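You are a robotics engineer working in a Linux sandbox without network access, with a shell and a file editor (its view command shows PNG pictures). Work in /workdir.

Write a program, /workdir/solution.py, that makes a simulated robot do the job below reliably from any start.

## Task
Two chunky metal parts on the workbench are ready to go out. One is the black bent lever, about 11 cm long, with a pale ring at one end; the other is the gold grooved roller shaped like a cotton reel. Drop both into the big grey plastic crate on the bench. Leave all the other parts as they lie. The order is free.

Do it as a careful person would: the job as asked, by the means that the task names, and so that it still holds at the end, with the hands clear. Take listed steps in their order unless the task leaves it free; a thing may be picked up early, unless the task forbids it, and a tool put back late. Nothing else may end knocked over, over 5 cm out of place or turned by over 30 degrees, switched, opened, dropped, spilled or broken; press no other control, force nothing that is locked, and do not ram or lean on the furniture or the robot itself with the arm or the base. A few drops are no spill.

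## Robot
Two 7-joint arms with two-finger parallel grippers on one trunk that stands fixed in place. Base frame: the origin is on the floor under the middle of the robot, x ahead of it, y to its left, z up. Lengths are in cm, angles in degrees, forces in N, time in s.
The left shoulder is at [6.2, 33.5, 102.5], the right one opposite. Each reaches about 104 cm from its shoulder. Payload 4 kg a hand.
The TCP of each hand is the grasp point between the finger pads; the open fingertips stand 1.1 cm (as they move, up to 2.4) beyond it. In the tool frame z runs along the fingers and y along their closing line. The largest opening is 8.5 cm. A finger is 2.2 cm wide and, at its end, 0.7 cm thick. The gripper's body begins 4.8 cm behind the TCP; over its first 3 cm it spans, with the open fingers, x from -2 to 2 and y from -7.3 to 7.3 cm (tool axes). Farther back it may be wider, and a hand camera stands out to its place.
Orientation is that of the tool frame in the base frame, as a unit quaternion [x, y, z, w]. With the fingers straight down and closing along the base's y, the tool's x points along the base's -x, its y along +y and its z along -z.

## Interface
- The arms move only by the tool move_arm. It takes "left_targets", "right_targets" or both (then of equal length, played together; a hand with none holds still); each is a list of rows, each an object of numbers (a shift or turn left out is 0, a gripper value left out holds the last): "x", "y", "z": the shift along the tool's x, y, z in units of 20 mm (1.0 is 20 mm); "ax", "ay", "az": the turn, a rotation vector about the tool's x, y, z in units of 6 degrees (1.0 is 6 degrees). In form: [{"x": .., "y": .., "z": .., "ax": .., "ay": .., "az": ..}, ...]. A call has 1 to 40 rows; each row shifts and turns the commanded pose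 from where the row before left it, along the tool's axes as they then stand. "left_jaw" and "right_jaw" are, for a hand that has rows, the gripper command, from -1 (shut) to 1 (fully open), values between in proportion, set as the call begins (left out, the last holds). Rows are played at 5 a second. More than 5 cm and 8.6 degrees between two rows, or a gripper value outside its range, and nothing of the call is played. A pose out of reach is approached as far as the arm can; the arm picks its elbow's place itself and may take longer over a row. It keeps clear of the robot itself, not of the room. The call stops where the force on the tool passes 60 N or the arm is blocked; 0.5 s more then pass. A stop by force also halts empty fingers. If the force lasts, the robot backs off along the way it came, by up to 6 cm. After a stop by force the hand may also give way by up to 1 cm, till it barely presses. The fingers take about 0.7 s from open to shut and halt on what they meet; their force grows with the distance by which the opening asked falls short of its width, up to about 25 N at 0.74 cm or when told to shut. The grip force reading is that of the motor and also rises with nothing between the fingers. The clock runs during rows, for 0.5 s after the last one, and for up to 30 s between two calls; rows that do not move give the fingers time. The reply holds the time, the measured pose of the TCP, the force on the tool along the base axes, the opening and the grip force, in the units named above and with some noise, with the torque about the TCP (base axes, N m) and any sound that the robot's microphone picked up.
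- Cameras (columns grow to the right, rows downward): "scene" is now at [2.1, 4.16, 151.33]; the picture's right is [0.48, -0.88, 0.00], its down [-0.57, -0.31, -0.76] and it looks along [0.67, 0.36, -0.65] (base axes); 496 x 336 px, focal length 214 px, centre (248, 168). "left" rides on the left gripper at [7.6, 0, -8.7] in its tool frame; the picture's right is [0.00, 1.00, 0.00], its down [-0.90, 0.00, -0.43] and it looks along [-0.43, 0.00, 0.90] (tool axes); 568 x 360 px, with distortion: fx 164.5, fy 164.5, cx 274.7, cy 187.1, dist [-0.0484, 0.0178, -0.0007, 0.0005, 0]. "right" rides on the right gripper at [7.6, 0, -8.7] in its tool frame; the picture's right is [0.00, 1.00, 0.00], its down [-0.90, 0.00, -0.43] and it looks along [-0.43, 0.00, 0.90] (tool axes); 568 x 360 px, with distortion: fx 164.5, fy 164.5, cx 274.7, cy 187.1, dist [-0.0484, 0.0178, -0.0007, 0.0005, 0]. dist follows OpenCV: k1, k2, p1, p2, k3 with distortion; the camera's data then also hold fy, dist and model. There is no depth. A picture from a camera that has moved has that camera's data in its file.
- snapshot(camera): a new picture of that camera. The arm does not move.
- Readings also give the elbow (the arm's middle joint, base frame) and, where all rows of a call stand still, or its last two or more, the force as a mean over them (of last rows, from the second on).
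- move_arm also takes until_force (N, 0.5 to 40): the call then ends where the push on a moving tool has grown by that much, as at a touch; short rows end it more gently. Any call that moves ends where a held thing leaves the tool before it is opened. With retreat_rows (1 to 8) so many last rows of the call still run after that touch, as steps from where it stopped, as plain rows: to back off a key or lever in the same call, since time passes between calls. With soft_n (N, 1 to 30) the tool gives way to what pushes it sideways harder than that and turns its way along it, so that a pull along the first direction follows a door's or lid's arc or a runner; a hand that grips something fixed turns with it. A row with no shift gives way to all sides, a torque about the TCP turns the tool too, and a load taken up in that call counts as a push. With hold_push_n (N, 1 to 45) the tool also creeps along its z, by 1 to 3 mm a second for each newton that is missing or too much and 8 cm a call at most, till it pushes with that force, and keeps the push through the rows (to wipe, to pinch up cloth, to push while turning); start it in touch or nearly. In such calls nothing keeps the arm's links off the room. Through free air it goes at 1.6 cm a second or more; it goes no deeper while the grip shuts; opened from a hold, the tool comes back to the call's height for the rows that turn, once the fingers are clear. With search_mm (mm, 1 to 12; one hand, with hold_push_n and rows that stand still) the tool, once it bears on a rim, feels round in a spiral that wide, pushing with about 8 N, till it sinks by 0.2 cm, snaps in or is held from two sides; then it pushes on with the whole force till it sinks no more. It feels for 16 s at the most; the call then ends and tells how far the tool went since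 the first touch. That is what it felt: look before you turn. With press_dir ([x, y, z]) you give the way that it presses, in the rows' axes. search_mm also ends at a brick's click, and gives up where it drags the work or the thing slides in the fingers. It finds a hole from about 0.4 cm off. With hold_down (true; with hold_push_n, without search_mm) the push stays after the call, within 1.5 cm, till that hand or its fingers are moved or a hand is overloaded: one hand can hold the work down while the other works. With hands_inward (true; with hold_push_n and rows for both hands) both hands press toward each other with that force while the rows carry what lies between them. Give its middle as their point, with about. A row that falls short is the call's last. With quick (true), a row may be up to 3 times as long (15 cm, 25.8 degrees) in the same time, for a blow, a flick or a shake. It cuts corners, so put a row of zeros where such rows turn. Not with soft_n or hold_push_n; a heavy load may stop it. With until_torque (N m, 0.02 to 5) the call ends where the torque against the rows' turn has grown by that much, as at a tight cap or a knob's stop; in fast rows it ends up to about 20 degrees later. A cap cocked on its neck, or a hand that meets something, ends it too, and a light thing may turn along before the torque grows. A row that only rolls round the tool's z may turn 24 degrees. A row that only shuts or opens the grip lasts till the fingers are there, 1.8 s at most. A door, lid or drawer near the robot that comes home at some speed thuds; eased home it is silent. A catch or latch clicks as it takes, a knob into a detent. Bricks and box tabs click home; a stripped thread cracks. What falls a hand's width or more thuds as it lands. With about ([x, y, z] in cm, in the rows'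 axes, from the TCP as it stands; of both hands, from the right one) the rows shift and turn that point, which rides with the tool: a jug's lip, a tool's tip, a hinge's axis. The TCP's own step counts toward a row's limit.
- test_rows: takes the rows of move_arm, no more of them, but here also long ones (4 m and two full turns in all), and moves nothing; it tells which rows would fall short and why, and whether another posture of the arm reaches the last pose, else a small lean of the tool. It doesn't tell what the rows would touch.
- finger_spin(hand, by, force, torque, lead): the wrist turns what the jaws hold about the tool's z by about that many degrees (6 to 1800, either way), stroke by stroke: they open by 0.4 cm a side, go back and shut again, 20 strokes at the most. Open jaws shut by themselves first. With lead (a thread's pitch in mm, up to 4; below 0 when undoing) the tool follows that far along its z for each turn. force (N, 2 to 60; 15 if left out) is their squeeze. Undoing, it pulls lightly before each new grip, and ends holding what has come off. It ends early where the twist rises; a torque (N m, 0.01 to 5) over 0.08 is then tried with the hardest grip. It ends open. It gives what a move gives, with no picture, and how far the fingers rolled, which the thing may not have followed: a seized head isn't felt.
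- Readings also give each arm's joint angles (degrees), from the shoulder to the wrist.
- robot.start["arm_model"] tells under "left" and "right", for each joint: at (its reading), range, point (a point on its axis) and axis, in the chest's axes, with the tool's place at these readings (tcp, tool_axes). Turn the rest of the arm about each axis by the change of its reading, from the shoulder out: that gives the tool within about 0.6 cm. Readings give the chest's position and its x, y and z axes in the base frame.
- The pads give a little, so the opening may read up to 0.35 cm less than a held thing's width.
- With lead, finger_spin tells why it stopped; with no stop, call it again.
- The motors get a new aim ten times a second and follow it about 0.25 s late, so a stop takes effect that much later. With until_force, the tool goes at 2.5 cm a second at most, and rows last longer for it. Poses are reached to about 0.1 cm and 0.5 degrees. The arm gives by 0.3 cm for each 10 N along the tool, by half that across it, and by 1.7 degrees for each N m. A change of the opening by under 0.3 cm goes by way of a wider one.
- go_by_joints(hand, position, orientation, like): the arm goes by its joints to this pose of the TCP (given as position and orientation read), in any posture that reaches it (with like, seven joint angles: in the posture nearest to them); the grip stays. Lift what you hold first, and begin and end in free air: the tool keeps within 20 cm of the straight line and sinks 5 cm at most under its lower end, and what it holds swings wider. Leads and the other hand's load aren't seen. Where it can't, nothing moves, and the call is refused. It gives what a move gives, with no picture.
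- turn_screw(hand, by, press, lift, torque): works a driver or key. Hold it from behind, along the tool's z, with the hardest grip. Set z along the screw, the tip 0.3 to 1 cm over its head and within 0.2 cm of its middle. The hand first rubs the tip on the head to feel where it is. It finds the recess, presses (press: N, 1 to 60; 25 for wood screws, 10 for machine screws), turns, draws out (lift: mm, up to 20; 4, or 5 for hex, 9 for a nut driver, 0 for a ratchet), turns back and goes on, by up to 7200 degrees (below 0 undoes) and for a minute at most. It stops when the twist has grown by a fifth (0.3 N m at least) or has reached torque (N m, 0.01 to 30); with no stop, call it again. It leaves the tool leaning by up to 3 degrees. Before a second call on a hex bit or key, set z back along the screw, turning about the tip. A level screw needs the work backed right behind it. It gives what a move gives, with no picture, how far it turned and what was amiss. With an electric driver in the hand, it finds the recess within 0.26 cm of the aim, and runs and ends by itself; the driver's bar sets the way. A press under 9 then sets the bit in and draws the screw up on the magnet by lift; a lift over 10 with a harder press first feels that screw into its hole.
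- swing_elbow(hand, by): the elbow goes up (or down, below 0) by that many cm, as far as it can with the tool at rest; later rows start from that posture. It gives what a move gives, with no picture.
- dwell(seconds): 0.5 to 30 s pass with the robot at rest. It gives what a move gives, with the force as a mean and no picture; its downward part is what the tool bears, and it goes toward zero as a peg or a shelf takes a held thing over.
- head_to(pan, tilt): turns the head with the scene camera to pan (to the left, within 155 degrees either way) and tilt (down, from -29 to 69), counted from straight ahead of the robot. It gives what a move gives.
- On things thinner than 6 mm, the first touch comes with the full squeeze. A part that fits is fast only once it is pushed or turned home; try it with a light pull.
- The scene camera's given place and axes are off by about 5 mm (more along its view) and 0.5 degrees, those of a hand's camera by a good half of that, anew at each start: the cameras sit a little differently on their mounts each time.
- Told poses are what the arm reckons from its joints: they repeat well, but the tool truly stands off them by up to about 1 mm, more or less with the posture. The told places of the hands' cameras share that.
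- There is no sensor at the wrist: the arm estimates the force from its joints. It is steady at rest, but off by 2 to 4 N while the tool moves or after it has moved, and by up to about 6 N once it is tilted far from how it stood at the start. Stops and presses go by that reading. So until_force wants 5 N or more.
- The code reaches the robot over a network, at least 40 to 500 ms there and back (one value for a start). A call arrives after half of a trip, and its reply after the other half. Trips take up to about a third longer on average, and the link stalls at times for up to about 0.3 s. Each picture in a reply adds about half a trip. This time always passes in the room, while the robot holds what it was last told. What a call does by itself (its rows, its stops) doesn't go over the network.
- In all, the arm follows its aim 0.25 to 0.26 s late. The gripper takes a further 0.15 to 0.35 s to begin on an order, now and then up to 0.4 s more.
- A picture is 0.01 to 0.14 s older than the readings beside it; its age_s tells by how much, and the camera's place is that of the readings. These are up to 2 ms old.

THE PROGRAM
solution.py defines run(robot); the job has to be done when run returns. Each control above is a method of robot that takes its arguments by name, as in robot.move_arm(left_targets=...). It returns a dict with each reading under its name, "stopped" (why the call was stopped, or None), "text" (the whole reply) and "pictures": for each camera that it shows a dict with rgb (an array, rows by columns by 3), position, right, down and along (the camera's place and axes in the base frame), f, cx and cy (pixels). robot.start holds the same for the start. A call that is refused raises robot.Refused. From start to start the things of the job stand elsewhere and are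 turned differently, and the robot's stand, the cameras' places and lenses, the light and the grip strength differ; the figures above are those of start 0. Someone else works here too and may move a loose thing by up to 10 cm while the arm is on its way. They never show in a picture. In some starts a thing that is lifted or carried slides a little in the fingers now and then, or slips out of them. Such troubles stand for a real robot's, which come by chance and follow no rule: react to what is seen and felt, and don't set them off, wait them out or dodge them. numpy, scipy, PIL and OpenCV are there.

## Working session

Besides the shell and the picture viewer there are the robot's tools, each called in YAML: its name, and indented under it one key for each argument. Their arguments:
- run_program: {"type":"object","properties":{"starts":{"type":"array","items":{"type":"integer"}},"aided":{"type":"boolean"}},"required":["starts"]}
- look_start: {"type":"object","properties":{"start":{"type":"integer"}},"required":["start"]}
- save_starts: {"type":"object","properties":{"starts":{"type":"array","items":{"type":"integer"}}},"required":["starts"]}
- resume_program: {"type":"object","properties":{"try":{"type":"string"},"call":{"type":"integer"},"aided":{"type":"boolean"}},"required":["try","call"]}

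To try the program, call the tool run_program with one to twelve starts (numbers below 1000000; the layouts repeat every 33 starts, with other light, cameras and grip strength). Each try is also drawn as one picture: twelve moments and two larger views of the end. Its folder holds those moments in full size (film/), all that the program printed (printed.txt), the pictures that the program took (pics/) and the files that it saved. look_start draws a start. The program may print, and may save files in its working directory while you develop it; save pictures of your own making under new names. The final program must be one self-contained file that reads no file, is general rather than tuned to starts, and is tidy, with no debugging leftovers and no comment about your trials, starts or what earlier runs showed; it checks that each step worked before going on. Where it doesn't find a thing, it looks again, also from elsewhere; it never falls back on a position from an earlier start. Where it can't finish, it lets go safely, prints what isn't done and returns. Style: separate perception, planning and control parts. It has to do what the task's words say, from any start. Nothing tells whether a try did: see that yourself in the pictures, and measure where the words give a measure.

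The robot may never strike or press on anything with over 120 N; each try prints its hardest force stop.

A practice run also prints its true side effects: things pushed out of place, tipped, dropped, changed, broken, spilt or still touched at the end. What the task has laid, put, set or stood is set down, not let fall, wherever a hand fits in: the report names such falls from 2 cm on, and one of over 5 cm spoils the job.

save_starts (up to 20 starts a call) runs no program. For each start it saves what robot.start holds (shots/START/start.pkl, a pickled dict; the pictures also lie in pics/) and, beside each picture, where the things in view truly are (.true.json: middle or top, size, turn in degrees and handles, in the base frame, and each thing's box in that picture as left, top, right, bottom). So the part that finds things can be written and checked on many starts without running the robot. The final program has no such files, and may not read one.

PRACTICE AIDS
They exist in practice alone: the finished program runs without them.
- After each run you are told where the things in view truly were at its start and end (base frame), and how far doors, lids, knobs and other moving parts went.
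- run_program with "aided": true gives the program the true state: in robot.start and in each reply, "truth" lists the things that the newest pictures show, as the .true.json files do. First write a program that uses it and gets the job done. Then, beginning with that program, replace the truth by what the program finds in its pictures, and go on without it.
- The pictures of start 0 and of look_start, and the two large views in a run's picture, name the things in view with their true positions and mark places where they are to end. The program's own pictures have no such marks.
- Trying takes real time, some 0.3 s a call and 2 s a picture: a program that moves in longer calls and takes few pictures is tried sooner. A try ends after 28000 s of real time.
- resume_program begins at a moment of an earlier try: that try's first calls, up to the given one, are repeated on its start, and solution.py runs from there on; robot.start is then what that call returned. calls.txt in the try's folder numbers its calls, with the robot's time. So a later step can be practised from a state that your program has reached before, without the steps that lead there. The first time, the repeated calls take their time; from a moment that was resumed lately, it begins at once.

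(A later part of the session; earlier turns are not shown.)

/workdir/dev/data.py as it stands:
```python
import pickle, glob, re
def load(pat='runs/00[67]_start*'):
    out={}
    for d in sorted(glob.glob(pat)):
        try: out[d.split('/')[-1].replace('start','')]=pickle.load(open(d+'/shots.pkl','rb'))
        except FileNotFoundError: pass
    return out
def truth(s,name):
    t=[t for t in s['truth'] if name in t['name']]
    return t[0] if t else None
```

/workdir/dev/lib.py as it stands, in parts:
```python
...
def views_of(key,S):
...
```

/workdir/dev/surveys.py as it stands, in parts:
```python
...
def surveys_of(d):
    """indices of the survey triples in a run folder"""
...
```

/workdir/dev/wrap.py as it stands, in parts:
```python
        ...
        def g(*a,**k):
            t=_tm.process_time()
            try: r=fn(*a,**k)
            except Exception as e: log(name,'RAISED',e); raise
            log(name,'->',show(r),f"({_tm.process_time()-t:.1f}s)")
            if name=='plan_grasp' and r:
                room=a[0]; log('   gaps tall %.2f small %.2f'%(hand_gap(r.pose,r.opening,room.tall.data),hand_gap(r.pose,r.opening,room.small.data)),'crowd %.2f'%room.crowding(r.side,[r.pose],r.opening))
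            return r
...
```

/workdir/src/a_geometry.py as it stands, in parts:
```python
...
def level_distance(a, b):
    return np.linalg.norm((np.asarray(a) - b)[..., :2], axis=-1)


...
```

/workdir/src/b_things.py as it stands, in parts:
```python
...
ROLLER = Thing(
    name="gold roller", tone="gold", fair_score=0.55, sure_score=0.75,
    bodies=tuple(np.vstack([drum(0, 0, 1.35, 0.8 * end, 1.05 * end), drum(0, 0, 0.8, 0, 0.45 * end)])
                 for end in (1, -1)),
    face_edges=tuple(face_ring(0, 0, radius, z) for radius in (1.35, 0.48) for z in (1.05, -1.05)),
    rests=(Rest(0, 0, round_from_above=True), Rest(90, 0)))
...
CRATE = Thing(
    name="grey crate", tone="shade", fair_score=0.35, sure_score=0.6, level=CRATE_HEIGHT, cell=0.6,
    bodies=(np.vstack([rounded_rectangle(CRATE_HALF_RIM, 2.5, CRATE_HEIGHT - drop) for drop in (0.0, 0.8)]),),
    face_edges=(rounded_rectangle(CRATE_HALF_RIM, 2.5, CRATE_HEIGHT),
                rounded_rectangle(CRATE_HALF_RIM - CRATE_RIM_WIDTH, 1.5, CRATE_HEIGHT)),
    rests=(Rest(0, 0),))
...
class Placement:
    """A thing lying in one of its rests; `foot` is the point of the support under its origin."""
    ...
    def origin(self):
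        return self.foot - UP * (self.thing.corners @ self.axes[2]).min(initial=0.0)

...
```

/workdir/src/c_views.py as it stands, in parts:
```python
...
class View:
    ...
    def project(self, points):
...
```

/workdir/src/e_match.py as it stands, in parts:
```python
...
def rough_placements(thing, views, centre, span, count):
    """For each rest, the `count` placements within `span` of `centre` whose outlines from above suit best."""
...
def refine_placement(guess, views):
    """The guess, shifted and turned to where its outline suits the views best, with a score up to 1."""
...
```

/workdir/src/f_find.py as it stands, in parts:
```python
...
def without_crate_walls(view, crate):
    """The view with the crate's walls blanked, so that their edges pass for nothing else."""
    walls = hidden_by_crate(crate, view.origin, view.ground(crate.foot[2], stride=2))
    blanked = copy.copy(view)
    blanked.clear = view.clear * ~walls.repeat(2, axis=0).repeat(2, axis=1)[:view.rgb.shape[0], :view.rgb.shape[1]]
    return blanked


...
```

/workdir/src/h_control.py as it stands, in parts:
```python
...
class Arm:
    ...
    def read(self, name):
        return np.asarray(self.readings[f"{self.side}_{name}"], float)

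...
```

```bash
cd /workdir && cat dev/wrap.py dev/lib.py dev/surveys.py dev/brief.py dev/edit.py; ls runs/019_start172 runs/019_start172/film; cut -c1-220 runs/019_start172/log.txt | head -150
```

```text
# ---- development harness
import pickle as _pk, time as _tm
_run=run
def run(robot):
    f=open('log.txt','w'); shots=[]; st={'t':0}
    def log(*a): print(f"{st['t']:6.1f}",*a,file=f,flush=True)
    def show(x):
        if isinstance(x,Placement): return f"<{x.thing.name} {x.foot.round(2).tolist()} yaw {x.yaw:.0f} r{x.rest.roll} s{x.score:.2f}>"
        if isinstance(x,Pose): return f"<{x.position.round(1).tolist()} h{wrap(x.heading):.0f} l{x.lean:.0f}>"
        if isinstance(x,Grasp): return f"<{x.side} {show(x.pose)} w{x.width:.2f}>"
        if isinstance(x,Thing): return x.name
        if isinstance(x,Survey): return f"<survey {x.spot.round(1).tolist()} {len(x.points)}>"
        if isinstance(x,(list,tuple)): return '['+', '.join(show(y) for y in x[:3])+']'
        if isinstance(x,np.ndarray): return str(x.round(2).tolist())
        if isinstance(x,float): return f"{x:.2f}"
        return str(x)
    def trace(owner,name):
        fn=owner[name] if isinstance(owner,dict) else getattr(owner,name)
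        def g(*a,**k):
            t=_tm.process_time()
            try: r=fn(*a,**k)
            except Exception as e: log(name,'RAISED',e); raise
            log(name,'->',show(r),f"({_tm.process_time()-t:.1f}s)")
            if name=='plan_grasp' and r:
                room=a[0]; log('   gaps tall %.2f small %.2f'%(hand_gap(r.pose,r.opening,room.tall.data),hand_gap(r.pose,r.opening,room.small.data)),'crowd %.2f'%room.crowding(r.side,[r.pose],r.opening))
            return r
        owner.__setitem__(name,g) if isinstance(owner,dict) else setattr(owner,name,g)
        return owner,name,fn
    saved=[trace(globals(),n) for n in ('plan_survey','plan_drag','plan_grasp','plan_release','plan_carry','newcomers','sightings','littered_spots','bench_height','measure_mount_error')]
    saved+=[trace(Job,n) for n in ('find','check_place','carry','crate_has_moved','pick','put')]+[trace(Arm,'touch_down')]
    rp=refine_placement
    def rp2(g,v):
        r=rp(g,v)
        if len(v)==1: log('   refine',show(r))
        return r
    globals()['refine_placement']=rp2
    class R:
        start=robot.start; Refused=robot.Refused; last=robot.start
        def __getattr__(s,n):
            def call(**k):
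                r=getattr(robot,n)(**k)
                if n=='snapshot':
                    c=k['camera']; shots.append(dict(tag=str(len(shots)),cam=c,pic=r['pictures'][c],last={a:b for a,b in s.last.items() if a not in('pictures','truth')},truth=r.get('truth',[]))); log('snap',len(shots)-1,c)
                else:
                    s.last=r; st['t']=r['clock']; sd=k.get('hand') or ('left' if 'left_targets' in k else 'right')
                    log('  ',n,sd,np.round(r[sd+'_position'],1).tolist(),'open',r[sd+'_opening'],'F',np.round(r[sd+'_contact_force']).tolist(),'J',np.round(r[sd+'_joint angles']).astype(int).tolist(),r['stopped'] or '',[v for a,v in r.items() if 'sound' in a or 'hear' in a] or '')
                return r
            return call
    try: _run(R())
    finally:
        _pk.dump(shots,open('shots.pkl','wb')); globals()['refine_placement']=rp
        for o,n,fn in saved: o.__setitem__(n,fn) if isinstance(o,dict) else setattr(o,n,fn)
import glob, sys
sys.path.insert(0,'/workdir/dev')
from sheet import sheet
from data import load, truth
import pickle, time
for _f in sorted(glob.glob('/workdir/src/*.py')): exec(compile(open(_f).read(),_f,'exec'))
_M={}
def views_of(key,S):
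    out=[]
    for s in S:
        c=s['cam']
        if c=='scene': s['view']=View(s['pic']); continue
        if (key,c) not in _M:
            P=[t['pic'] for t in S if t['cam']==c and t['last'][c+'_opening']>8.4][:4]
            if not P: P=[pickle.load(open(f"shots/{key.split('_')[1]}/start.pkl",'rb'))['pictures'][c]]
            _M[key,c]=measure_mount_error(P)
        s['view']=View(s['pic'],s['last'][c+'_opening'],_M[key,c])
    return S
def draw(p,v,im=None):
    im=np.array(v.rgb,np.uint8) if im is None else im
    z=p.foot[2]+p.thing.level
    pts,_,t=outline(p,v.origin,z)
    for q,tt in zip(v.project(np.column_stack([pts.real,pts.imag,np.full(len(pts),z)])),t):
        cv2.circle(im,(int(round(q[0])),int(round(q[1]))),0,(255,0,0) if tt else (0,255,0),-1)
    return im
def err(p,t):
    return float(level_distance(p.place(np.array([.58,.73,.42]) if p.thing is LEVER else np.zeros(3)),t['centre'])) if t else 99.
def true_crate(S):
    t=[t for t in (truth(s,'spares box') for s in S) if t][0]
    return Placement(CRATE,CRATE.rests[0],np.array([*t['top'][:2],90.]),t['yaw'])
def turn_about_z(a): return Rotation.from_euler("z", a, degrees=True).as_matrix()
from PIL import Image
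def topdown(P,marks=(),lo=(20,-70),hi=(130,70),k=3,zmax=25,zmin=90.6):
    im=np.full((int((hi[0]-lo[0])*k),int((hi[1]-lo[1])*k),3),255,np.uint8)
    px=lambda p:(int((hi[1]-p[1])*k),int((hi[0]-p[0])*k))
    for x in range(lo[0],hi[0]+1,10): cv2.line(im,px((x,lo[1])),px((x,hi[1])),(225,)*3); cv2.putText(im,str(x),px((x,hi[1])),0,.3,(0,0,0))
    for y in range(lo[1],hi[1]+1,10): cv2.line(im,px((lo[0],y)),px((hi[0],y)),(225,)*3); cv2.putText(im,str(y),px((lo[0]+1,y)),0,.3,(0,0,0))
    P=P[P[:,2]>zmin]; P=P[np.argsort(P[:,2])]
    if len(P):
      col=cv2.applyColorMap(np.clip((P[:,2]-90)/zmax*255,0,255).astype(np.uint8)[:,None],cv2.COLORMAP_JET)[:,0,::-1]
      for p,c in zip(P,col): cv2.circle(im,px(p),1,tuple(int(v) for v in c),-1)
    for m in marks: cv2.circle(im,px(m),1,(0,0,0),1)
    return im
exec(open('dev/lib.py').read())
import re
def surveys_of(d):
    """indices of the survey triples in a run folder"""
    out=[];cur=None
    for l in open(d+'/log.txt'):
        if 'plan_survey -> [' in l: cur=[]
        m=re.search(r'snap (\d+) (left|right)',l)
        if m and cur is not None:
            cur.append(int(m[1]))
            if len(cur)==3: out.append(cur); cur=None
    return out
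if __name__=='__main__':
    R={}
    for d in sorted(glob.glob('runs/009*')+glob.glob('runs/010*')):
        n=int(d.split('start')[1]); S=views_of(d,pickle.load(open(d+'/shots.pkl','rb')))
        import json
        T=json.load(open(glob.glob(f'shots/{n%33}/pics/*scene*.true.json')[0])); T=T if isinstance(T,list) else T['things']
        crate=true_crate([dict(truth=T)])
        for a,b,c in surveys_of(d):
            V=[without_crate_walls(S[j]['view'],crate) for j in (b,a,c)]
            P,bold=stereo_points(V,90.); R[d,b]=(P[bold],crate.foot,crate.yaw,V[0].origin)
    pickle.dump(R,open('dev/close.pkl','wb')); print(len(R))
import sys,glob,re
for d in sorted(glob.glob(f'/workdir/runs/{sys.argv[1]}')):
    print('==',d.split('/')[-1]); n=0
    for l in open(d+'/log.txt'):
        l=l.strip()
        if 'plan_survey' in l: n+=1
        if re.search(r'find ->|plan_grasp|newcomers|(pick|put|find) RAISED',l):
            l=re.sub(r'\(\d+\.\ds\)|black |gold |, (89|90)\.\d+(?=\])','',l); l=re.sub(r'(\d\d)\.\d+',r'\1',l)
            print('  ',l[:110],f'[{n} surveys]' if n>1 else ''); n=0
def sub(f,*pairs):
    s=open(f).read()
    for a,b in pairs:
        assert s.count(a)==1,(f,a,s.count(a)); s=s.replace(a,b)
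    open(f,'w').write(s)
def between(f,a,b):
    s=open(f).read(); i=s.index(a); return s[i:s.index(b,i)]
A,B,C,D,E_,F,G,H=['/workdir/src/'+n+'.py' for n in 'a_geometry b_things c_views d_stereo e_match f_find g_plan h_control'.split()]
runs/019_start172:
calls.txt
film
film.png
log.txt
pics
printed.txt
shots.pkl
solution.py

runs/019_start172/film:
00_0s.png
01_30s.png
02_51s.png
03_77s.png
04_102s.png
05_133s.png
06_174s.png
07_219s.png
08_261s.png
09_331s.png
10_408s.png
11_497s.png
   1.0    move_arm left [28.8, 24.2, 127.1] open 8.52 F [-0.0, 0.0, -1.0] J [84, -11, 46, 71, 9, 117, 146]  
   1.0 snap 0 left
  10.0    go_by_joints left [30.6, 62.6, 128.5] open 8.52 F [1.0, -1.0, -1.0] J [-50, -5, 0, 72, 0, 88, 0]  
  10.0 snap 1 left
  10.0 measure_mount_error -> [0.21, 0.02, 0.42] (0.1s)
  12.4    move_arm right [37.3, -33.6, 124.5] open 8.52 F [-1.0, 0.0, -1.0] J [-120, -16, -86, 66, -18, 114, -154]  
  12.4 snap 2 right
  22.1    go_by_joints right [30.6, -62.6, 128.5] open 8.52 F [-1.0, 3.0, -1.0] J [-56, -5, -5, 72, -1, 88, 1]  
  22.1 snap 3 right
  22.1 measure_mount_error -> [0.46, -0.05, 0.22] (0.1s)
  24.3    head_to right [30.6, -62.6, 128.5] open 8.52 F [-1.0, 3.0, -2.0] J [-56, -5, -5, 72, -1, 88, 1]  
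  24.3 snap 4 scene
  24.3    refine <grey crate [53.63, 33.95, 90.0] yaw 91 r0 s0.73>
  24.3    refine <grey crate [48.86, 29.06, 90.0] yaw 181 r0 s0.53>
  24.3    refine <grey crate [48.71, 38.45, 90.0] yaw 182 r0 s0.49>
  24.3 littered_spots -> [[43.13, 83.95, 90.0], [79.13, -9.05, 90.0], [79.13, -54.05, 90.0]] (0.2s)
  26.8    move_arm left [30.6, 62.6, 128.5] open 8.52 F [-0.0, -1.0, -1.0] J [-50, -5, 0, 72, 0, 88, 0]  
  29.4    move_arm left [35.1, 73.0, 132.5] open 8.52 F [-2.0, -2.0, -1.0] J [-52, -15, 1, 105, 1, 20, 0]  
  30.5    move_arm left [35.1, 73.0, 132.4] open 8.52 F [-1.0, -1.0, -2.0] J [-52, -15, 2, 106, 0, 19, 0]  
  30.5 snap 5 left
  32.5    move_arm left [40.7, 69.0, 132.5] open 8.52 F [0.0, -0.0, -1.0] J [-69, -15, -23, 103, 13, 22, -20]  
  32.5 snap 6 left
  35.1    move_arm left [38.2, 77.0, 137.4] open 8.52 F [-0.0, -0.0, -3.0] J [-56, -8, -1, 91, -3, 27, 3]  
  35.1 snap 7 left
  37.4    move_arm left [29.5, 77.1, 132.5] open 8.52 F [-0.0, -3.0, -1.0] J [-47, -15, 18, 105, -23, 22, 30]  
  37.4 snap 8 left
  40.9    move_arm left [29.4, 77.2, 132.5] open 8.52 F [-1.0, -2.0, -2.0] J [-47, -15, 18, 104, -22, 22, 29]  
  43.6    move_arm left [30.6, 62.6, 128.5] open 8.52 F [-0.0, -0.0, 0.0] J [-53, -5, -3, 72, 0, 88, 1]  
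  44.9    go_by_joints left [30.6, 62.6, 128.5] open 8.52 F [-0.0, -0.0, 1.0] J [-53, -5, -2, 72, 0, 88, 1]  
  46.1    move_arm right [30.6, -62.6, 128.5] open 8.52 F [0.0, 2.0, -1.0] J [-56, -5, -5, 72, -1, 88, 1]  
  51.3    move_arm right [20.8, 13.2, 132.2] open 8.52 F [-3.0, -4.0, 3.0] J [-9, -29, -40, 105, -74, 51, 61]  
  54.1    swing_elbow right [20.9, 13.2, 132.2] open 8.52 F [-2.0, -4.0, 2.0] J [40, -18, -20, 106, -38, 25, 34]  
  55.4    move_arm right [20.9, 13.2, 132.5] open 8.52 F [-4.0, -4.0, 2.0] J [40, -18, -20, 106, -38, 25, 34]  
  55.4 snap 9 right
  57.4    move_arm right [27.6, 11.2, 132.5] open 8.52 F [-3.0, -3.0, 3.0] J [48, -14, -3, 104, -47, 30, 50]  
  57.4 snap 10 right
  59.9    move_arm right [22.5, 18.0, 137.4] open 8.52 F [-2.0, -4.0, 3.0] J [36, -10, -27, 92, -24, 29, 20]  
  59.9 snap 11 right
  62.2    move_arm right [14.3, 15.3, 132.4] open 8.52 F [-2.0, -4.0, 3.0] J [33, -20, -36, 104, -22, 23, 12]  
  62.2 snap 12 right
  62.2 plan_survey -> [left, [<[30.9, 67.3, 110.8] h54 l28>, <[34.5, 72.1, 110.8] h54 l28>, <[29.6, 75.7, 110.8] h54 l28>]] (0.1s)
  66.0    move_arm right [14.2, 15.4, 132.4] open 8.52 F [-2.0, -4.0, 2.0] J [33, -20, -36, 104, -22, 23, 12]  
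  71.8    move_arm right [30.7, -62.5, 128.4] open 8.52 F [-1.0, 1.0, -2.0] J [-6, -7, 36, 73, 7, 88, -6]  
  75.7    go_by_joints right [30.6, -62.6, 128.5] open 8.52 F [-1.0, 3.0, -2.0] J [-48, -5, 2, 72, 0, 88, 0]  
  76.9    move_arm left [30.6, 62.6, 128.5] open 8.52 F [0.0, -0.0, -0.0] J [-53, -5, -2, 72, -1, 88, 1]  
  78.7    move_arm left [29.3, 65.1, 116.0] open 8.52 F [-0.0, -2.0, 0.0] J [-54, -9, 0, 100, -1, 60, 1]  
  80.1    move_arm left [31.0, 67.3, 110.7] open 8.52 F [-0.0, -1.0, 0.0] J [-54, -4, 1, 106, 0, 50, 1]  
  80.1 snap 13 left
  82.1    move_arm left [34.4, 72.2, 110.8] open 8.52 F [-0.0, -2.0, -1.0] J [-53, 4, 1, 97, 0, 51, 0]  
  82.1 snap 14 left
  84.8    move_arm left [29.7, 75.6, 110.7] open 8.52 F [2.0, -3.0, 0.0] J [-59, 5, 5, 97, -7, 51, 13]  
  84.8 snap 15 left
  84.8 bench_height -> 90.06 (0.0s)
  84.8 sightings -> [<black lever [45.81, 54.47, 90.06] yaw 98 r100 s0.48>] (2.1s)
  84.8 sightings -> [] (0.4s)
  92.0    move_arm left [28.0, 73.3, 116.0] open 8.52 F [0.0, -2.0, 0.0] J [-59, 0, 6, 92, -6, 60, 12]  
  93.8    move_arm left [30.6, 62.6, 128.6] open 8.52 F [0.0, 0.0, -1.0] J [-52, -5, -1, 72, 0, 88, 1]  
  95.1    go_by_joints left [30.7, 62.6, 128.5] open 8.52 F [-1.0, 1.0, -1.0] J [-52, -5, -1, 72, 0, 87, 1]  
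  95.1 snap 16 scene
  95.1    refine <black lever [12.45, 67.67, 90.06] yaw 244 r-15 s0.32>
  95.1    refine <black lever [1.76, 47.77, 90.06] yaw 240 r-15 s0.33>
  95.1    refine <black lever [4.96, 48.72, 90.06] yaw 37 r-15 s0.30>
  95.1    refine <black lever [14.6, 68.69, 90.06] yaw 66 r-15 s0.32>
  95.1    refine <black lever [6.24, 57.17, 90.06] yaw 261 r-15 s0.30>
  95.1    refine <black lever [11.68, 65.26, 90.06] yaw 222 r74 s0.40>
  95.1    refine <black lever [8.16, 58.78, 90.06] yaw 242 r74 s0.32>
  95.1    refine <black lever [6.39, 54.11, 90.06] yaw 177 r74 s0.39>
  95.1    refine <black lever [8.79, 61.18, 90.06] yaw 229 r74 s0.40>
  95.1    refine <black lever [4.45, 48.65, 90.06] yaw 143 r74 s0.21>
  95.1    refine <black lever [6.62, 54.77, 90.06] yaw 195 r100 s0.26>
  95.1    refine <black lever [9.0, 60.83, 90.06] yaw 66 r100 s0.40>
  95.1    refine <black lever [7.5, 57.54, 90.06] yaw 237 r100 s0.32>
  95.1    refine <black lever [5.13, 50.33, 90.06] yaw 330 r100 s0.31>
  95.1    refine <black lever [11.98, 65.12, 90.06] yaw 214 r100 s0.27>
  95.1    refine <black lever [7.08, 59.03, 90.06] yaw 67 r-134 s0.32>
  95.1    refine <black lever [9.95, 63.84, 90.06] yaw 45 r-134 s0.30>
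  95.1    refine <black lever [11.43, 66.59, 90.06] yaw 49 r-134 s0.34>
  95.1    refine <black lever [6.55, 49.86, 90.06] yaw 217 r-134 s0.33>
  95.1    refine <black lever [29.55, 55.49, 90.06] yaw 45 r-134 s0.29>
  95.1    refine <black lever [3.82, 47.95, 90.06] yaw 187 r-168 s0.26>
  95.1    refine <black lever [6.66, 57.22, 90.06] yaw 60 r-168 s0.32>
  95.1    refine <black lever [6.55, 49.65, 90.06] yaw 209 r-168 s0.30>
  95.1    refine <black lever [12.96, 67.95, 90.06] yaw 47 r-168 s0.32>
  95.1    refine <black lever [9.75, 60.15, 90.06] yaw 225 r-168 s0.27>
  95.1 newcomers -> [[11.68, 65.26, 90.06], [9.0, 60.83, 90.06], [8.79, 61.18, 90.06]] (0.9s)
  95.1 plan_survey -> [left, [<[61.4, 0.5, 110.8] h-31 l28>, <[66.6, -2.6, 110.8] h-31 l28>, <[69.6, 2.6, 110.8] h-31 l28>]] (0.1s)
  97.9    move_arm left [30.7, 62.6, 128.5] open 8.52 F [-1.0, 1.0, -1.0] J [-52, -5, -1, 72, 0, 87, 1]  
 102.2    move_arm left [59.0, 1.9, 116.4] open 8.52 F [0.0, -3.0, -1.0] J [4, 28, -48, 64, 28, 69, -16]  
 104.1    swing_elbow left [59.1, 1.9, 116.4] open 8.52 F [-0.0, -1.0, -1.0] J [14, 24, -28, 64, 15, 66, -9]  
 105.5    move_arm left [61.4, 0.6, 110.8] open 8.52 F [1.0, 0.0, -0.0] J [15, 28, -27, 67, 17, 59, -10]  
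 105.5 snap 17 left
 107.5    move_arm left [66.5, -2.6, 110.8] open 8.52 F [-1.0, 1.0, 1.0] J [20, 38, -25, 51, 19, 66, -9]  
 107.5 snap 18 left
 109.6    move_arm left [69.6, 2.5, 110.8] open 8.52 F [-0.0, -1.0, -1.0] J [13, 38, -26, 50, 17, 66, -2]  
 109.6 snap 19 left
 109.6 sightings -> [<black lever [76.64, 2.11, 90.06] yaw 0 r-15 s0.85>, <black lever [100.71, -19.57, 90.06] yaw 299 r-15 s0.50>, <black lever [83.76, -10.74, 90.06] yaw 2 r100 s0.46>] (2.6s)
 109.6 find -> <black lever [76.64, 2.11, 90.06] yaw 0 r-15 s0.85> (5.8s)
 109.6 plan_grasp -> <left <[76.2, 2.3, 92.6] h-7 l18> w2.61> (0.1s)
 109.6    gaps tall 5.32 small 3.14 crowd 0.00
 116.5    move_arm left [67.3, 4.0, 116.1] open 8.52 F [-0.0, 0.0, -2.0] J [13, 34, -26, 48, 16, 73, -1]  
 118.3    move_arm left [69.1, 3.1, 116.0] open 4.0 F [-2.0, 0.0, -1.0] J [25, 43, -16, 27, 22, 88, -24]  
 120.4    move_arm left [74.7, 2.6, 98.9] open 4.0 F [-1.0, -1.0, 0.0] J [23, 56, -15, 31, 20, 77, -24]  
 120.4 snap 20 left
 120.4    refine <black lever [76.52, 2.19, 90.06] yaw 0 r-15 s0.43>
 120.4 check_place -> [-0.12, 0.08, 0.0] (0.0s)
 124.8    move_arm left [76.2, 2.4, 94.1] open 4.0 F [-0.0, -0.0, -1.0] J [22, 60, -14, 32, 19, 73, -24]  
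 127.2    move_arm left [76.1, 2.4, 92.5] open 4.04 F [1.0, 1.0, 2.0] J [22, 60, -14, 35, 20, 70, -25] stopped in row 6 (left hand): the force on the tool changed by as much as was asked; the commanded pose now lies on t
 128.4    move_arm left [76.0, 2.4, 92.7] open 4.0 F [1.0, -0.0, 1.0] J [22, 59, -14, 36, 20, 70, -25]  
 128.4 touch_down -> -0.14 (0.0s)
 128.4 snap 21 left
 128.4    refine <black lever [76.59, 1.93, 90.06] yaw 2 r-15 s0.37>
 128.4 check_place -> [0.0, -0.0, 0.0] (0.0s)
 130.9    move_arm left [76.0, 2.4, 92.8] open 2.37 F [1.0, -1.0, 3.0] J [22, 59, -14, 35, 20, 70, -25]  
 132.8    move_arm left [74.5, 2.6, 98.9] open 0.0 F [-0.0, 0.0, -1.0] J [23, 56, -14, 31, 19, 77, -24]  
 132.8 pick RAISED it slipped as it was lifted
 132.8 plan_survey -> [left, [<[56.0, 1.8, 110.8] h1 l28>, <[62.0, 1.9, 110.8] h1 l28>, <[62.1, -4.1, 110.8] h1 l28>]] (0.1s)
 134.1    move_arm left [74.5, 2.6, 98.9] open 0.0 F [-1.0, -0.0, -1.0] J [23, 56, -14, 31, 19, 77, -24] stopped in row 1 (left hand): the held thing left the tool; the commanded pose is now the measured one 
 135.3    move_arm left [74.5, 2.5, 98.8] open 0.0 F [-0.0, 0.0, -2.0] J [23, 56, -14, 31, 19, 77, -24]  
 137.3    move_arm left [68.9, 3.2, 116.0] open 0.0 F [0.0, -1.0, 0.0] J [26, 42, -13, 28, 19, 88, -24]  
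 139.3    move_arm left [53.2, 1.7, 116.2] open 8.52 F [-1.0, -4.0, -1.0] J [38, 20, -10, 68, 25, 74, -50]  
 140.7    move_arm left [56.1, 1.8, 110.7] open 8.52 F [-1.0, -2.0, -0.0] J [36, 23, -9, 73, 25, 66, -51]  
 140.7 snap 22 left
 142.7    move_arm left [62.0, 1.7, 110.8] open 8.52 F [-1.0, -2.0, -1.0] J [31, 30, -11, 62, 25, 68, -46]  
 142.7 snap 23 left
 144.9    move_arm left [62.1, -4.1, 110.7] open 8.52 F [-1.0, -2.0, -1.0] J [38, 36, -10, 52, 27, 73, -49]  
 144.9 snap 24 left
 144.9 sightings -> [<black lever [70.73, 4.47, 90.06] yaw 17 r-15 s0.87>, <black lever [83.3, -11.01, 90.06] yaw 6 r74 s0.44>, <black lever [83.77, -10.64, 90.06] yaw 2 r100 s0.44>] (2.7s)
 144.9 find -> <black lever [70.73, 4.47, 90.06] yaw 17 r-15 s0.87> (4.9s)
 144.9 plan_grasp -> <left <[70.4, 4.6, 92.6] h11 l12> w2.61> (0.1s)
 144.9    gaps tall 4.32 small 0.75 crowd 0.01
 151.7    move_arm left [59.2, -4.2, 116.0] open 8.52 F [-0.0, -1.0, -3.0] J [40, 33, -10, 47, 26, 81, -48]  
 154.3    move_arm left [65.8, 3.7, 116.1] open 4.04 F [-2.0, -1.0, -0.0] J [31, 43, -8, 25, 22, 96, -41]  
 156.9    move_arm left [69.4, 4.4, 99.1] open 4.04 F [-2.0, 0.0, -0.0] J [25, 52, -10, 37, 16, 82, -42]  
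 156.9 snap 25 left
 156.9    refine <black lever [70.88, 4.36, 90.06] yaw 19 r-15 s0.54>
 156.9 check_place -> [0.15, -0.11, 0.0] (0.0s)
 162.0    move_arm left [70.5, 4.4, 94.0] open 4.04 F [-2.0, 0.0, -0.0] J [23, 55, -12, 41, 18, 76, -43]  
 164.7    move_arm left [70.6, 4.4, 92.4] open 4.08 F [-0.0, 1.0, -0.0] J [23, 55, -12, 42, 18, 74, -43] stopped in row 6 (left hand): the force on the tool changed by as much as was asked; the commanded pose now lies on
 165.9    move_arm left [70.6, 4.5, 92.7] open 4.04 F [-0.0, -1.0, -2.0] J [23, 55, -12, 42, 18, 74, -43]  
 165.9 touch_down -> -0.16 (0.0s)
 165.9 snap 26 left
 165.9    refine <black lever [71.18, 4.32, 90.06] yaw 18 r-15 s0.33>
 165.9 check_place -> [0.0, -0.0, 0.0] (0.0s)
 168.1    move_arm left [70.6, 4.4, 92.8] open 2.41 F [1.0, 0.0, 1.0] J [23, 55, -12, 43, 18, 74, -44]  
 169.9    move_arm left [69.5, 4.4, 98.9] open 2.37 F [-1.0, -2.0, -2.0] J [24, 52, -12, 37, 17, 82, -42]  
 169.9 pick -> None (0.1s)
 169.9 plan_release -> <[53.5, 26.5, 93.0] h-8 l10> (0.1s)
 169.9 plan_carry -> [<[65.9, 3.7, 115.8] h11 l22>, <[50.5, 26.9, 115.8] h-8 l10>] (0.0s)
 173.5    move_arm left [50.6, 27.0, 115.8] open 2.37 F [-0.0, -3.0, 1.0] J [-3, 12, -14, 73, 3, 85, -2]  
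 173.5 snap 27 left
```

```bash
cd /workdir && grep -v 'refine <\|move_arm\|go_by\|swing' runs/019_start172/log.txt | cut -c1-240 | sed -n '62,200p'; grep -B6 'RAISED the arm' runs/019_start172/log.txt | cut -c1-200
```

```text
 185.6 plan_survey -> [left, [<[36.3, 37.8, 116.8] h-34 l28>, <[41.3, 34.5, 116.8] h-34 l28>, <[44.6, 39.5, 116.8] h-34 l28>]] (0.2s)
 190.9 snap 28 left
 192.9 snap 29 left
 195.1 snap 30 left
 195.1 sightings -> [<black lever [53.68, 26.52, 90.46] yaw 351 r-15 s0.79>, <black lever [53.95, 26.85, 90.46] yaw 165 r-134 s0.56>, <black lever [53.84, 26.71, 90.46] yaw 167 r-168 s0.55>] (2.5s)
 195.1 find -> <black lever [53.68, 26.52, 90.46] yaw 351 r-15 s0.79> (4.7s)
 195.1 plan_survey -> [left, [<[30.9, 67.3, 110.8] h54 l28>, <[34.5, 72.1, 110.8] h54 l28>, <[29.6, 75.7, 110.8] h54 l28>]] (0.1s)
 206.5 snap 31 left
 208.6 snap 32 left
 210.7 snap 33 left
 210.7 sightings -> [] (0.4s)
 218.9 snap 34 scene
 218.9 newcomers -> [[40.64, 80.95, 90.06], [82.96, 84.89, 90.06], [80.19, 85.42, 90.06]] (0.2s)
 218.9 plan_survey -> [left, [<[18.6, 78.3, 110.8] h5 l28>, <[24.5, 78.8, 110.8] h5 l28>, <[24.1, 84.7, 110.8] h5 l28>]] (0.1s)
 225.8 snap 35 left
 227.8 snap 36 left
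 229.8 snap 37 left
 229.8 sightings -> [] (0.4s)
 229.8 plan_survey -> [left, [<[61.4, 0.5, 110.8] h-31 l28>, <[66.6, -2.6, 110.8] h-31 l28>, <[69.6, 2.6, 110.8] h-31 l28>]] (0.1s)
 244.5 snap 38 left
 246.5 snap 39 left
 248.6 snap 40 left
 248.6 sightings -> [] (0.4s)
 248.6 plan_survey -> [left, [<[64.0, 72.4, 110.8] h34 l28>, <[69.0, 75.8, 110.8] h34 l28>, <[65.6, 80.8, 110.8] h34 l28>]] (0.1s)
 258.7 snap 41 left
 261.0 snap 42 left
 263.2 snap 43 left
 263.2 sightings -> [] (0.4s)
 263.2 plan_survey -> [left, [<[32.7, 50.8, 116.8] h-8 l28>, <[38.6, 50.0, 116.8] h-8 l28>, <[37.8, 44.0, 116.8] h-8 l28>]] (0.2s)
 272.2 snap 44 left
 274.3 snap 45 left
 276.3 snap 46 left
 276.3 sightings -> [] (0.4s)
 276.3 plan_survey -> [left, [<[40.0, 98.4, 110.6] h62 l32>, <[42.7, 103.7, 110.6] h62 l32>, <[37.4, 106.4, 110.6] h62 l32>]] (0.1s)
 285.4 snap 47 left
 287.5 snap 48 left
 289.6 snap 49 left
 289.6 sightings -> [] (0.4s)
 289.6 plan_survey -> [left, [<[48.6, -0.4, 110.8] h-4 l28>, <[54.5, -0.9, 110.8] h-4 l28>, <[54.1, -6.9, 110.8] h-4 l28>]] (0.1s)
 304.2 snap 50 left
 306.4 snap 51 left
 308.6 snap 52 left
 308.6 sightings -> [<gold roller [72.45, 10.01, 90.06] yaw 0 r0 s0.67>] (0.4s)
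 308.6 plan_survey -> [left, [<[51.9, 8.0, 116.8] h5 l28>, <[57.9, 8.6, 116.8] h5 l28>, <[58.5, 2.6, 116.8] h5 l28>]] (0.1s)
 317.6 snap 53 left
 319.6 snap 54 left
 321.8 snap 55 left
 321.8 sightings -> [] (0.4s)
 321.8 find -> None (20.2s)
 321.8 plan_survey -> [left, [<[30.9, 67.3, 110.8] h54 l28>, <[34.5, 72.1, 110.8] h54 l28>, <[29.6, 75.7, 110.8] h54 l28>]] (0.1s)
 335.9 snap 56 left
 338.6 snap 57 left
 340.6 find RAISED the arm fell short
 340.6 plan_survey -> [left, [<[30.9, 67.3, 110.8] h54 l28>, <[34.5, 72.1, 110.8] h54 l28>, <[29.6, 75.7, 110.8] h54 l28>]] (0.1s)
 347.3 snap 58 left
 350.2 snap 59 left
 353.1 snap 60 left
 353.1 sightings -> [] (0.4s)
 363.1 snap 61 scene
 363.1 newcomers -> [] (0.2s)
 363.1 plan_survey -> [left, [<[61.4, 0.5, 110.8] h-31 l28>, <[66.6, -2.6, 110.8] h-31 l28>, <[69.6, 2.6, 110.8] h-31 l28>]] (0.1s)
 373.0 snap 62 left
 375.1 snap 63 left
 377.2 snap 64 left
 377.2 sightings -> [<gold roller [72.37, 9.84, 90.06] yaw 0 r0 s0.60>] (0.4s)
 377.2 plan_survey -> [left, [<[17.4, 65.4, 110.8] h31 l28>, <[22.6, 68.5, 110.8] h31 l28>, <[19.5, 73.6, 110.8] h31 l28>]] (0.1s)
 390.5 snap 65 left
 393.4 snap 66 left
 396.2 snap 67 left
 396.2 sightings -> [] (0.4s)
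 396.2 plan_survey -> [left, [<[49.9, 86.1, 110.8] h50 l28>, <[53.8, 90.7, 110.8] h50 l28>, <[49.2, 94.5, 110.8] h50 l28>]] (0.1s)
 406.0 snap 68 left
 408.0 snap 69 left
 410.1 snap 70 left
 410.1 sightings -> [] (0.4s)
 410.1 plan_survey -> [left, [<[32.7, 50.8, 116.8] h-8 l28>, <[38.6, 50.0, 116.8] h-8 l28>, <[37.8, 44.0, 116.8] h-8 l28>]] (0.1s)
 421.1 snap 71 left
 423.2 snap 72 left
 425.3 snap 73 left
 425.3 sightings -> [] (0.4s)
 425.3 plan_survey -> [left, [<[48.6, -0.4, 110.8] h-4 l28>, <[54.5, -0.9, 110.8] h-4 l28>, <[54.1, -6.9, 110.8] h-4 l28>]] (0.1s)
 438.4 snap 74 left
 440.4 snap 75 left
 442.5 snap 76 left
 442.5 sightings -> [<gold roller [72.34, 10.01, 90.06] yaw 0 r0 s0.74>] (0.4s)
 442.5 plan_survey -> [left, [<[51.8, 8.0, 116.8] h5 l28>, <[57.8, 8.6, 116.8] h5 l28>, <[58.3, 2.6, 116.8] h5 l28>]] (0.1s)
 450.1 snap 77 left
 452.2 snap 78 left
 454.4 snap 79 left
 454.4 sightings -> [] (0.3s)
 454.4 plan_survey -> [left, [<[52.7, 32.4, 110.8] h-37 l28>, <[57.5, 28.8, 110.8] h-37 l28>, <[53.8, 24.0, 110.8] h-37 l28>]] (0.1s)
 462.8 snap 80 left
 465.1 snap 81 left
 467.3 snap 82 left
 467.3 sightings -> [<gold roller [85.47, 4.07, 90.06] yaw 310 r90 s0.58>] (0.4s)
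 467.3 find -> None (21.0s)
 467.3 plan_survey -> [left, [<[36.5, 37.9, 116.8] h-33 l28>, <[41.5, 34.6, 116.8] h-33 l28>, <[44.8, 39.6, 116.8] h-33 l28>]] (0.1s)
 477.0 snap 83 left
 479.1 snap 84 left
 481.4 snap 85 left
 481.4 sightings -> [<black lever [53.7, 26.48, 90.46] yaw 351 r-15 s0.83>, <black lever [53.94, 26.63, 90.46] yaw 163 r-168 s0.65>, <black lever [53.97, 26.87, 90.46] yaw 165 r-134 s0.60>] (2.2s)
 481.4 find -> <black lever [53.7, 26.48, 90.46] yaw 351 r-15 s0.83> (4.4s)
 333.6    swing_elbow left [29.3, 65.0, 116.4] open 8.52 F [0.0, -3.0, -1.0] J [-175, 12, -131, 98, 15, 62, -12]  
 335.9    move_arm left [30.9, 67.3, 110.8] open 8.52 F [-0.0, -0.0, 0.0] J [-158, 8, -110, 104, 12, 51, -10]  
 335.9 snap 56 left
 338.6    move_arm left [34.5, 72.3, 110.8] open 8.52 F [-1.0, -4.0, -2.0] J [-175, -15, -102, 95, -26, 56, 25]  
 338.6 snap 57 left
 340.6    move_arm left [32.7, 73.5, 110.8] open 8.52 F [1.0, -2.0, -1.0] J [-175, -25, -86, 96, -44, 65, 43]  
 340.6 find RAISED the arm fell short
```

View /workdir/runs/019_start172/film.png

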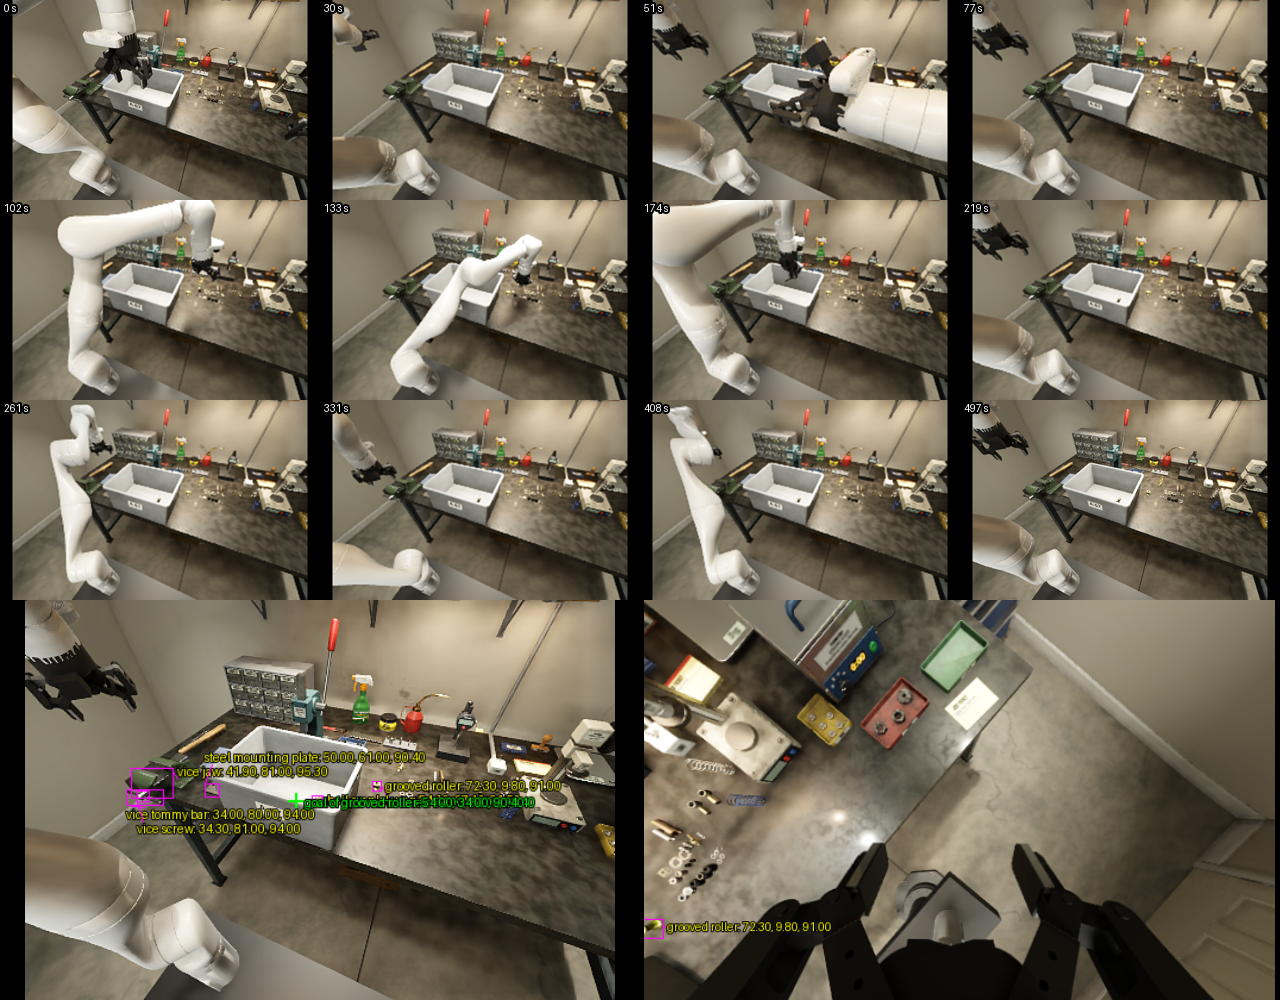

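```bash
cd /workdir && cat dev/sheet.py dev/data.py; cat > dev/t172.py <<'E'
exec(open('dev/surveys.py').read().split("if __name__")[0])
d='runs/019_start172'
S=views_of(d,pickle.load(open(d+'/shots.pkl','rb')))
crate=Placement(CRATE,CRATE.rests[0],np.array([54,34,90.06]),90)
p=Placement(ROLLER,ROLLER.rests[0],np.array([72.35,9.9,90.06]),0)
ims=[]
for tri in surveys_of(d):
    V=[S[j]['view'] for j in tri]
    if level_distance(V[1].origin,p.foot)>32: continue
    W=[without_crate_walls(v,crate) for v in V]
    print(tri,V[1].origin.round(),'all %.2f'%refine_placement(p,W).score,[round(refine_placement(p,[w]).score,2) for w in W],[ (round(g.score,2),g.rest.roll) for g in rough_placements(ROLLER,W,np.array([75,0,90.06]),30,7) if level_distance(g.foot,p.foot)<1.5])
    for v in V:
        q=np.rint(v.project(p.origin)).astype(int)
        im=cv2.copyMakeBorder(v.rgb.astype(np.uint8),40,40,40,40,0)
        q=np.clip(q,0,[567,359])
        ims.append(cv2.resize(im[q[1]+15:q[1]+65,q[0]+15:q[0]+65],None,fx=3,fy=3,interpolation=cv2.INTER_CUBIC))
n=len(ims); ims+=[ims[0]*0]*(-n%9)
Image.fromarray(np.vstack([np.hstack(ims[i:i+9]) for i in range(0,len(ims),9)])).save('pics/t172.png')
E
python dev/t172.py
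```

```text
import numpy as np, cv2
from PIL import Image
def sheet(ims, n, name='pics/a.png', labels=None, scale=1):
    ims=[cv2.resize(np.ascontiguousarray(i if i.ndim==3 else np.dstack([i]*3)),None,fx=scale,fy=scale,interpolation=cv2.INTER_CUBIC if scale>1 else cv2.INTER_AREA) for i in ims]
    h=max(i.shape[0] for i in ims); w=max(i.shape[1] for i in ims)
    out=np.zeros((h*((len(ims)+n-1)//n),w*n,3),np.uint8)
    for k,i in enumerate(ims):
        if labels: cv2.putText(i,str(labels[k]),(2,12),0,0.42,(0,255,255),1,cv2.LINE_AA)
        out[k//n*h:k//n*h+i.shape[0],k%n*w:k%n*w+i.shape[1]]=i
    Image.fromarray(out).save(name)
import pickle, glob, re
def load(pat='runs/00[67]_start*'):
    out={}
    for d in sorted(glob.glob(pat)):
        try: out[d.split('/')[-1].replace('start','')]=pickle.load(open(d+'/shots.pkl','rb'))
        except FileNotFoundError: pass
    return out
def truth(s,name):
    t=[t for t in s['truth'] if name in t['name']]
    return t[0] if t else None
[17, 18, 19] [ 69.  -4. 122.] all 0.56 [0.6, 0.43, 0.49] [(np.float64(0.39), 0), (np.float64(0.26), 90)]
[22, 23, 24] [ 65.   2. 122.] all 0.57 [0.63, 0.5, 0.59] [(np.float64(0.43), 0)]
[38, 39, 40] [ 69.  -4. 122.] all 0.50 [0.59, 0.43, 0.3] [(np.float64(0.37), 0)]
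[50, 51, 52] [ 58.  -1. 122.] all 0.67 [0.69, 0.66, 0.68] [(np.float64(0.36), 0), (np.float64(0.3), 90)]
[53, 54, 55] [ 61.   9. 128.] all 0.42 [0.54, 0.46, 0.45] [(np.float64(0.4), 0), (np.float64(0.28), 90)]
[62, 63, 64] [ 69.  -4. 122.] all 0.60 [0.65, 0.4, 0.53] [(np.float64(0.41), 0), (np.float64(0.26), 90)]
[74, 75, 76] [ 58.  -1. 122.] all 0.74 [0.75, 0.69, 0.79] [(np.float64(0.36), 0)]
[77, 78, 79] [ 61.   9. 128.] all 0.43 [0.54, 0.45, 0.47] [(np.float64(0.38), 0)]
[80, 81, 82] [ 60.  27. 122.] all 0.00 [0.0, 0.0, 0.0] []
```

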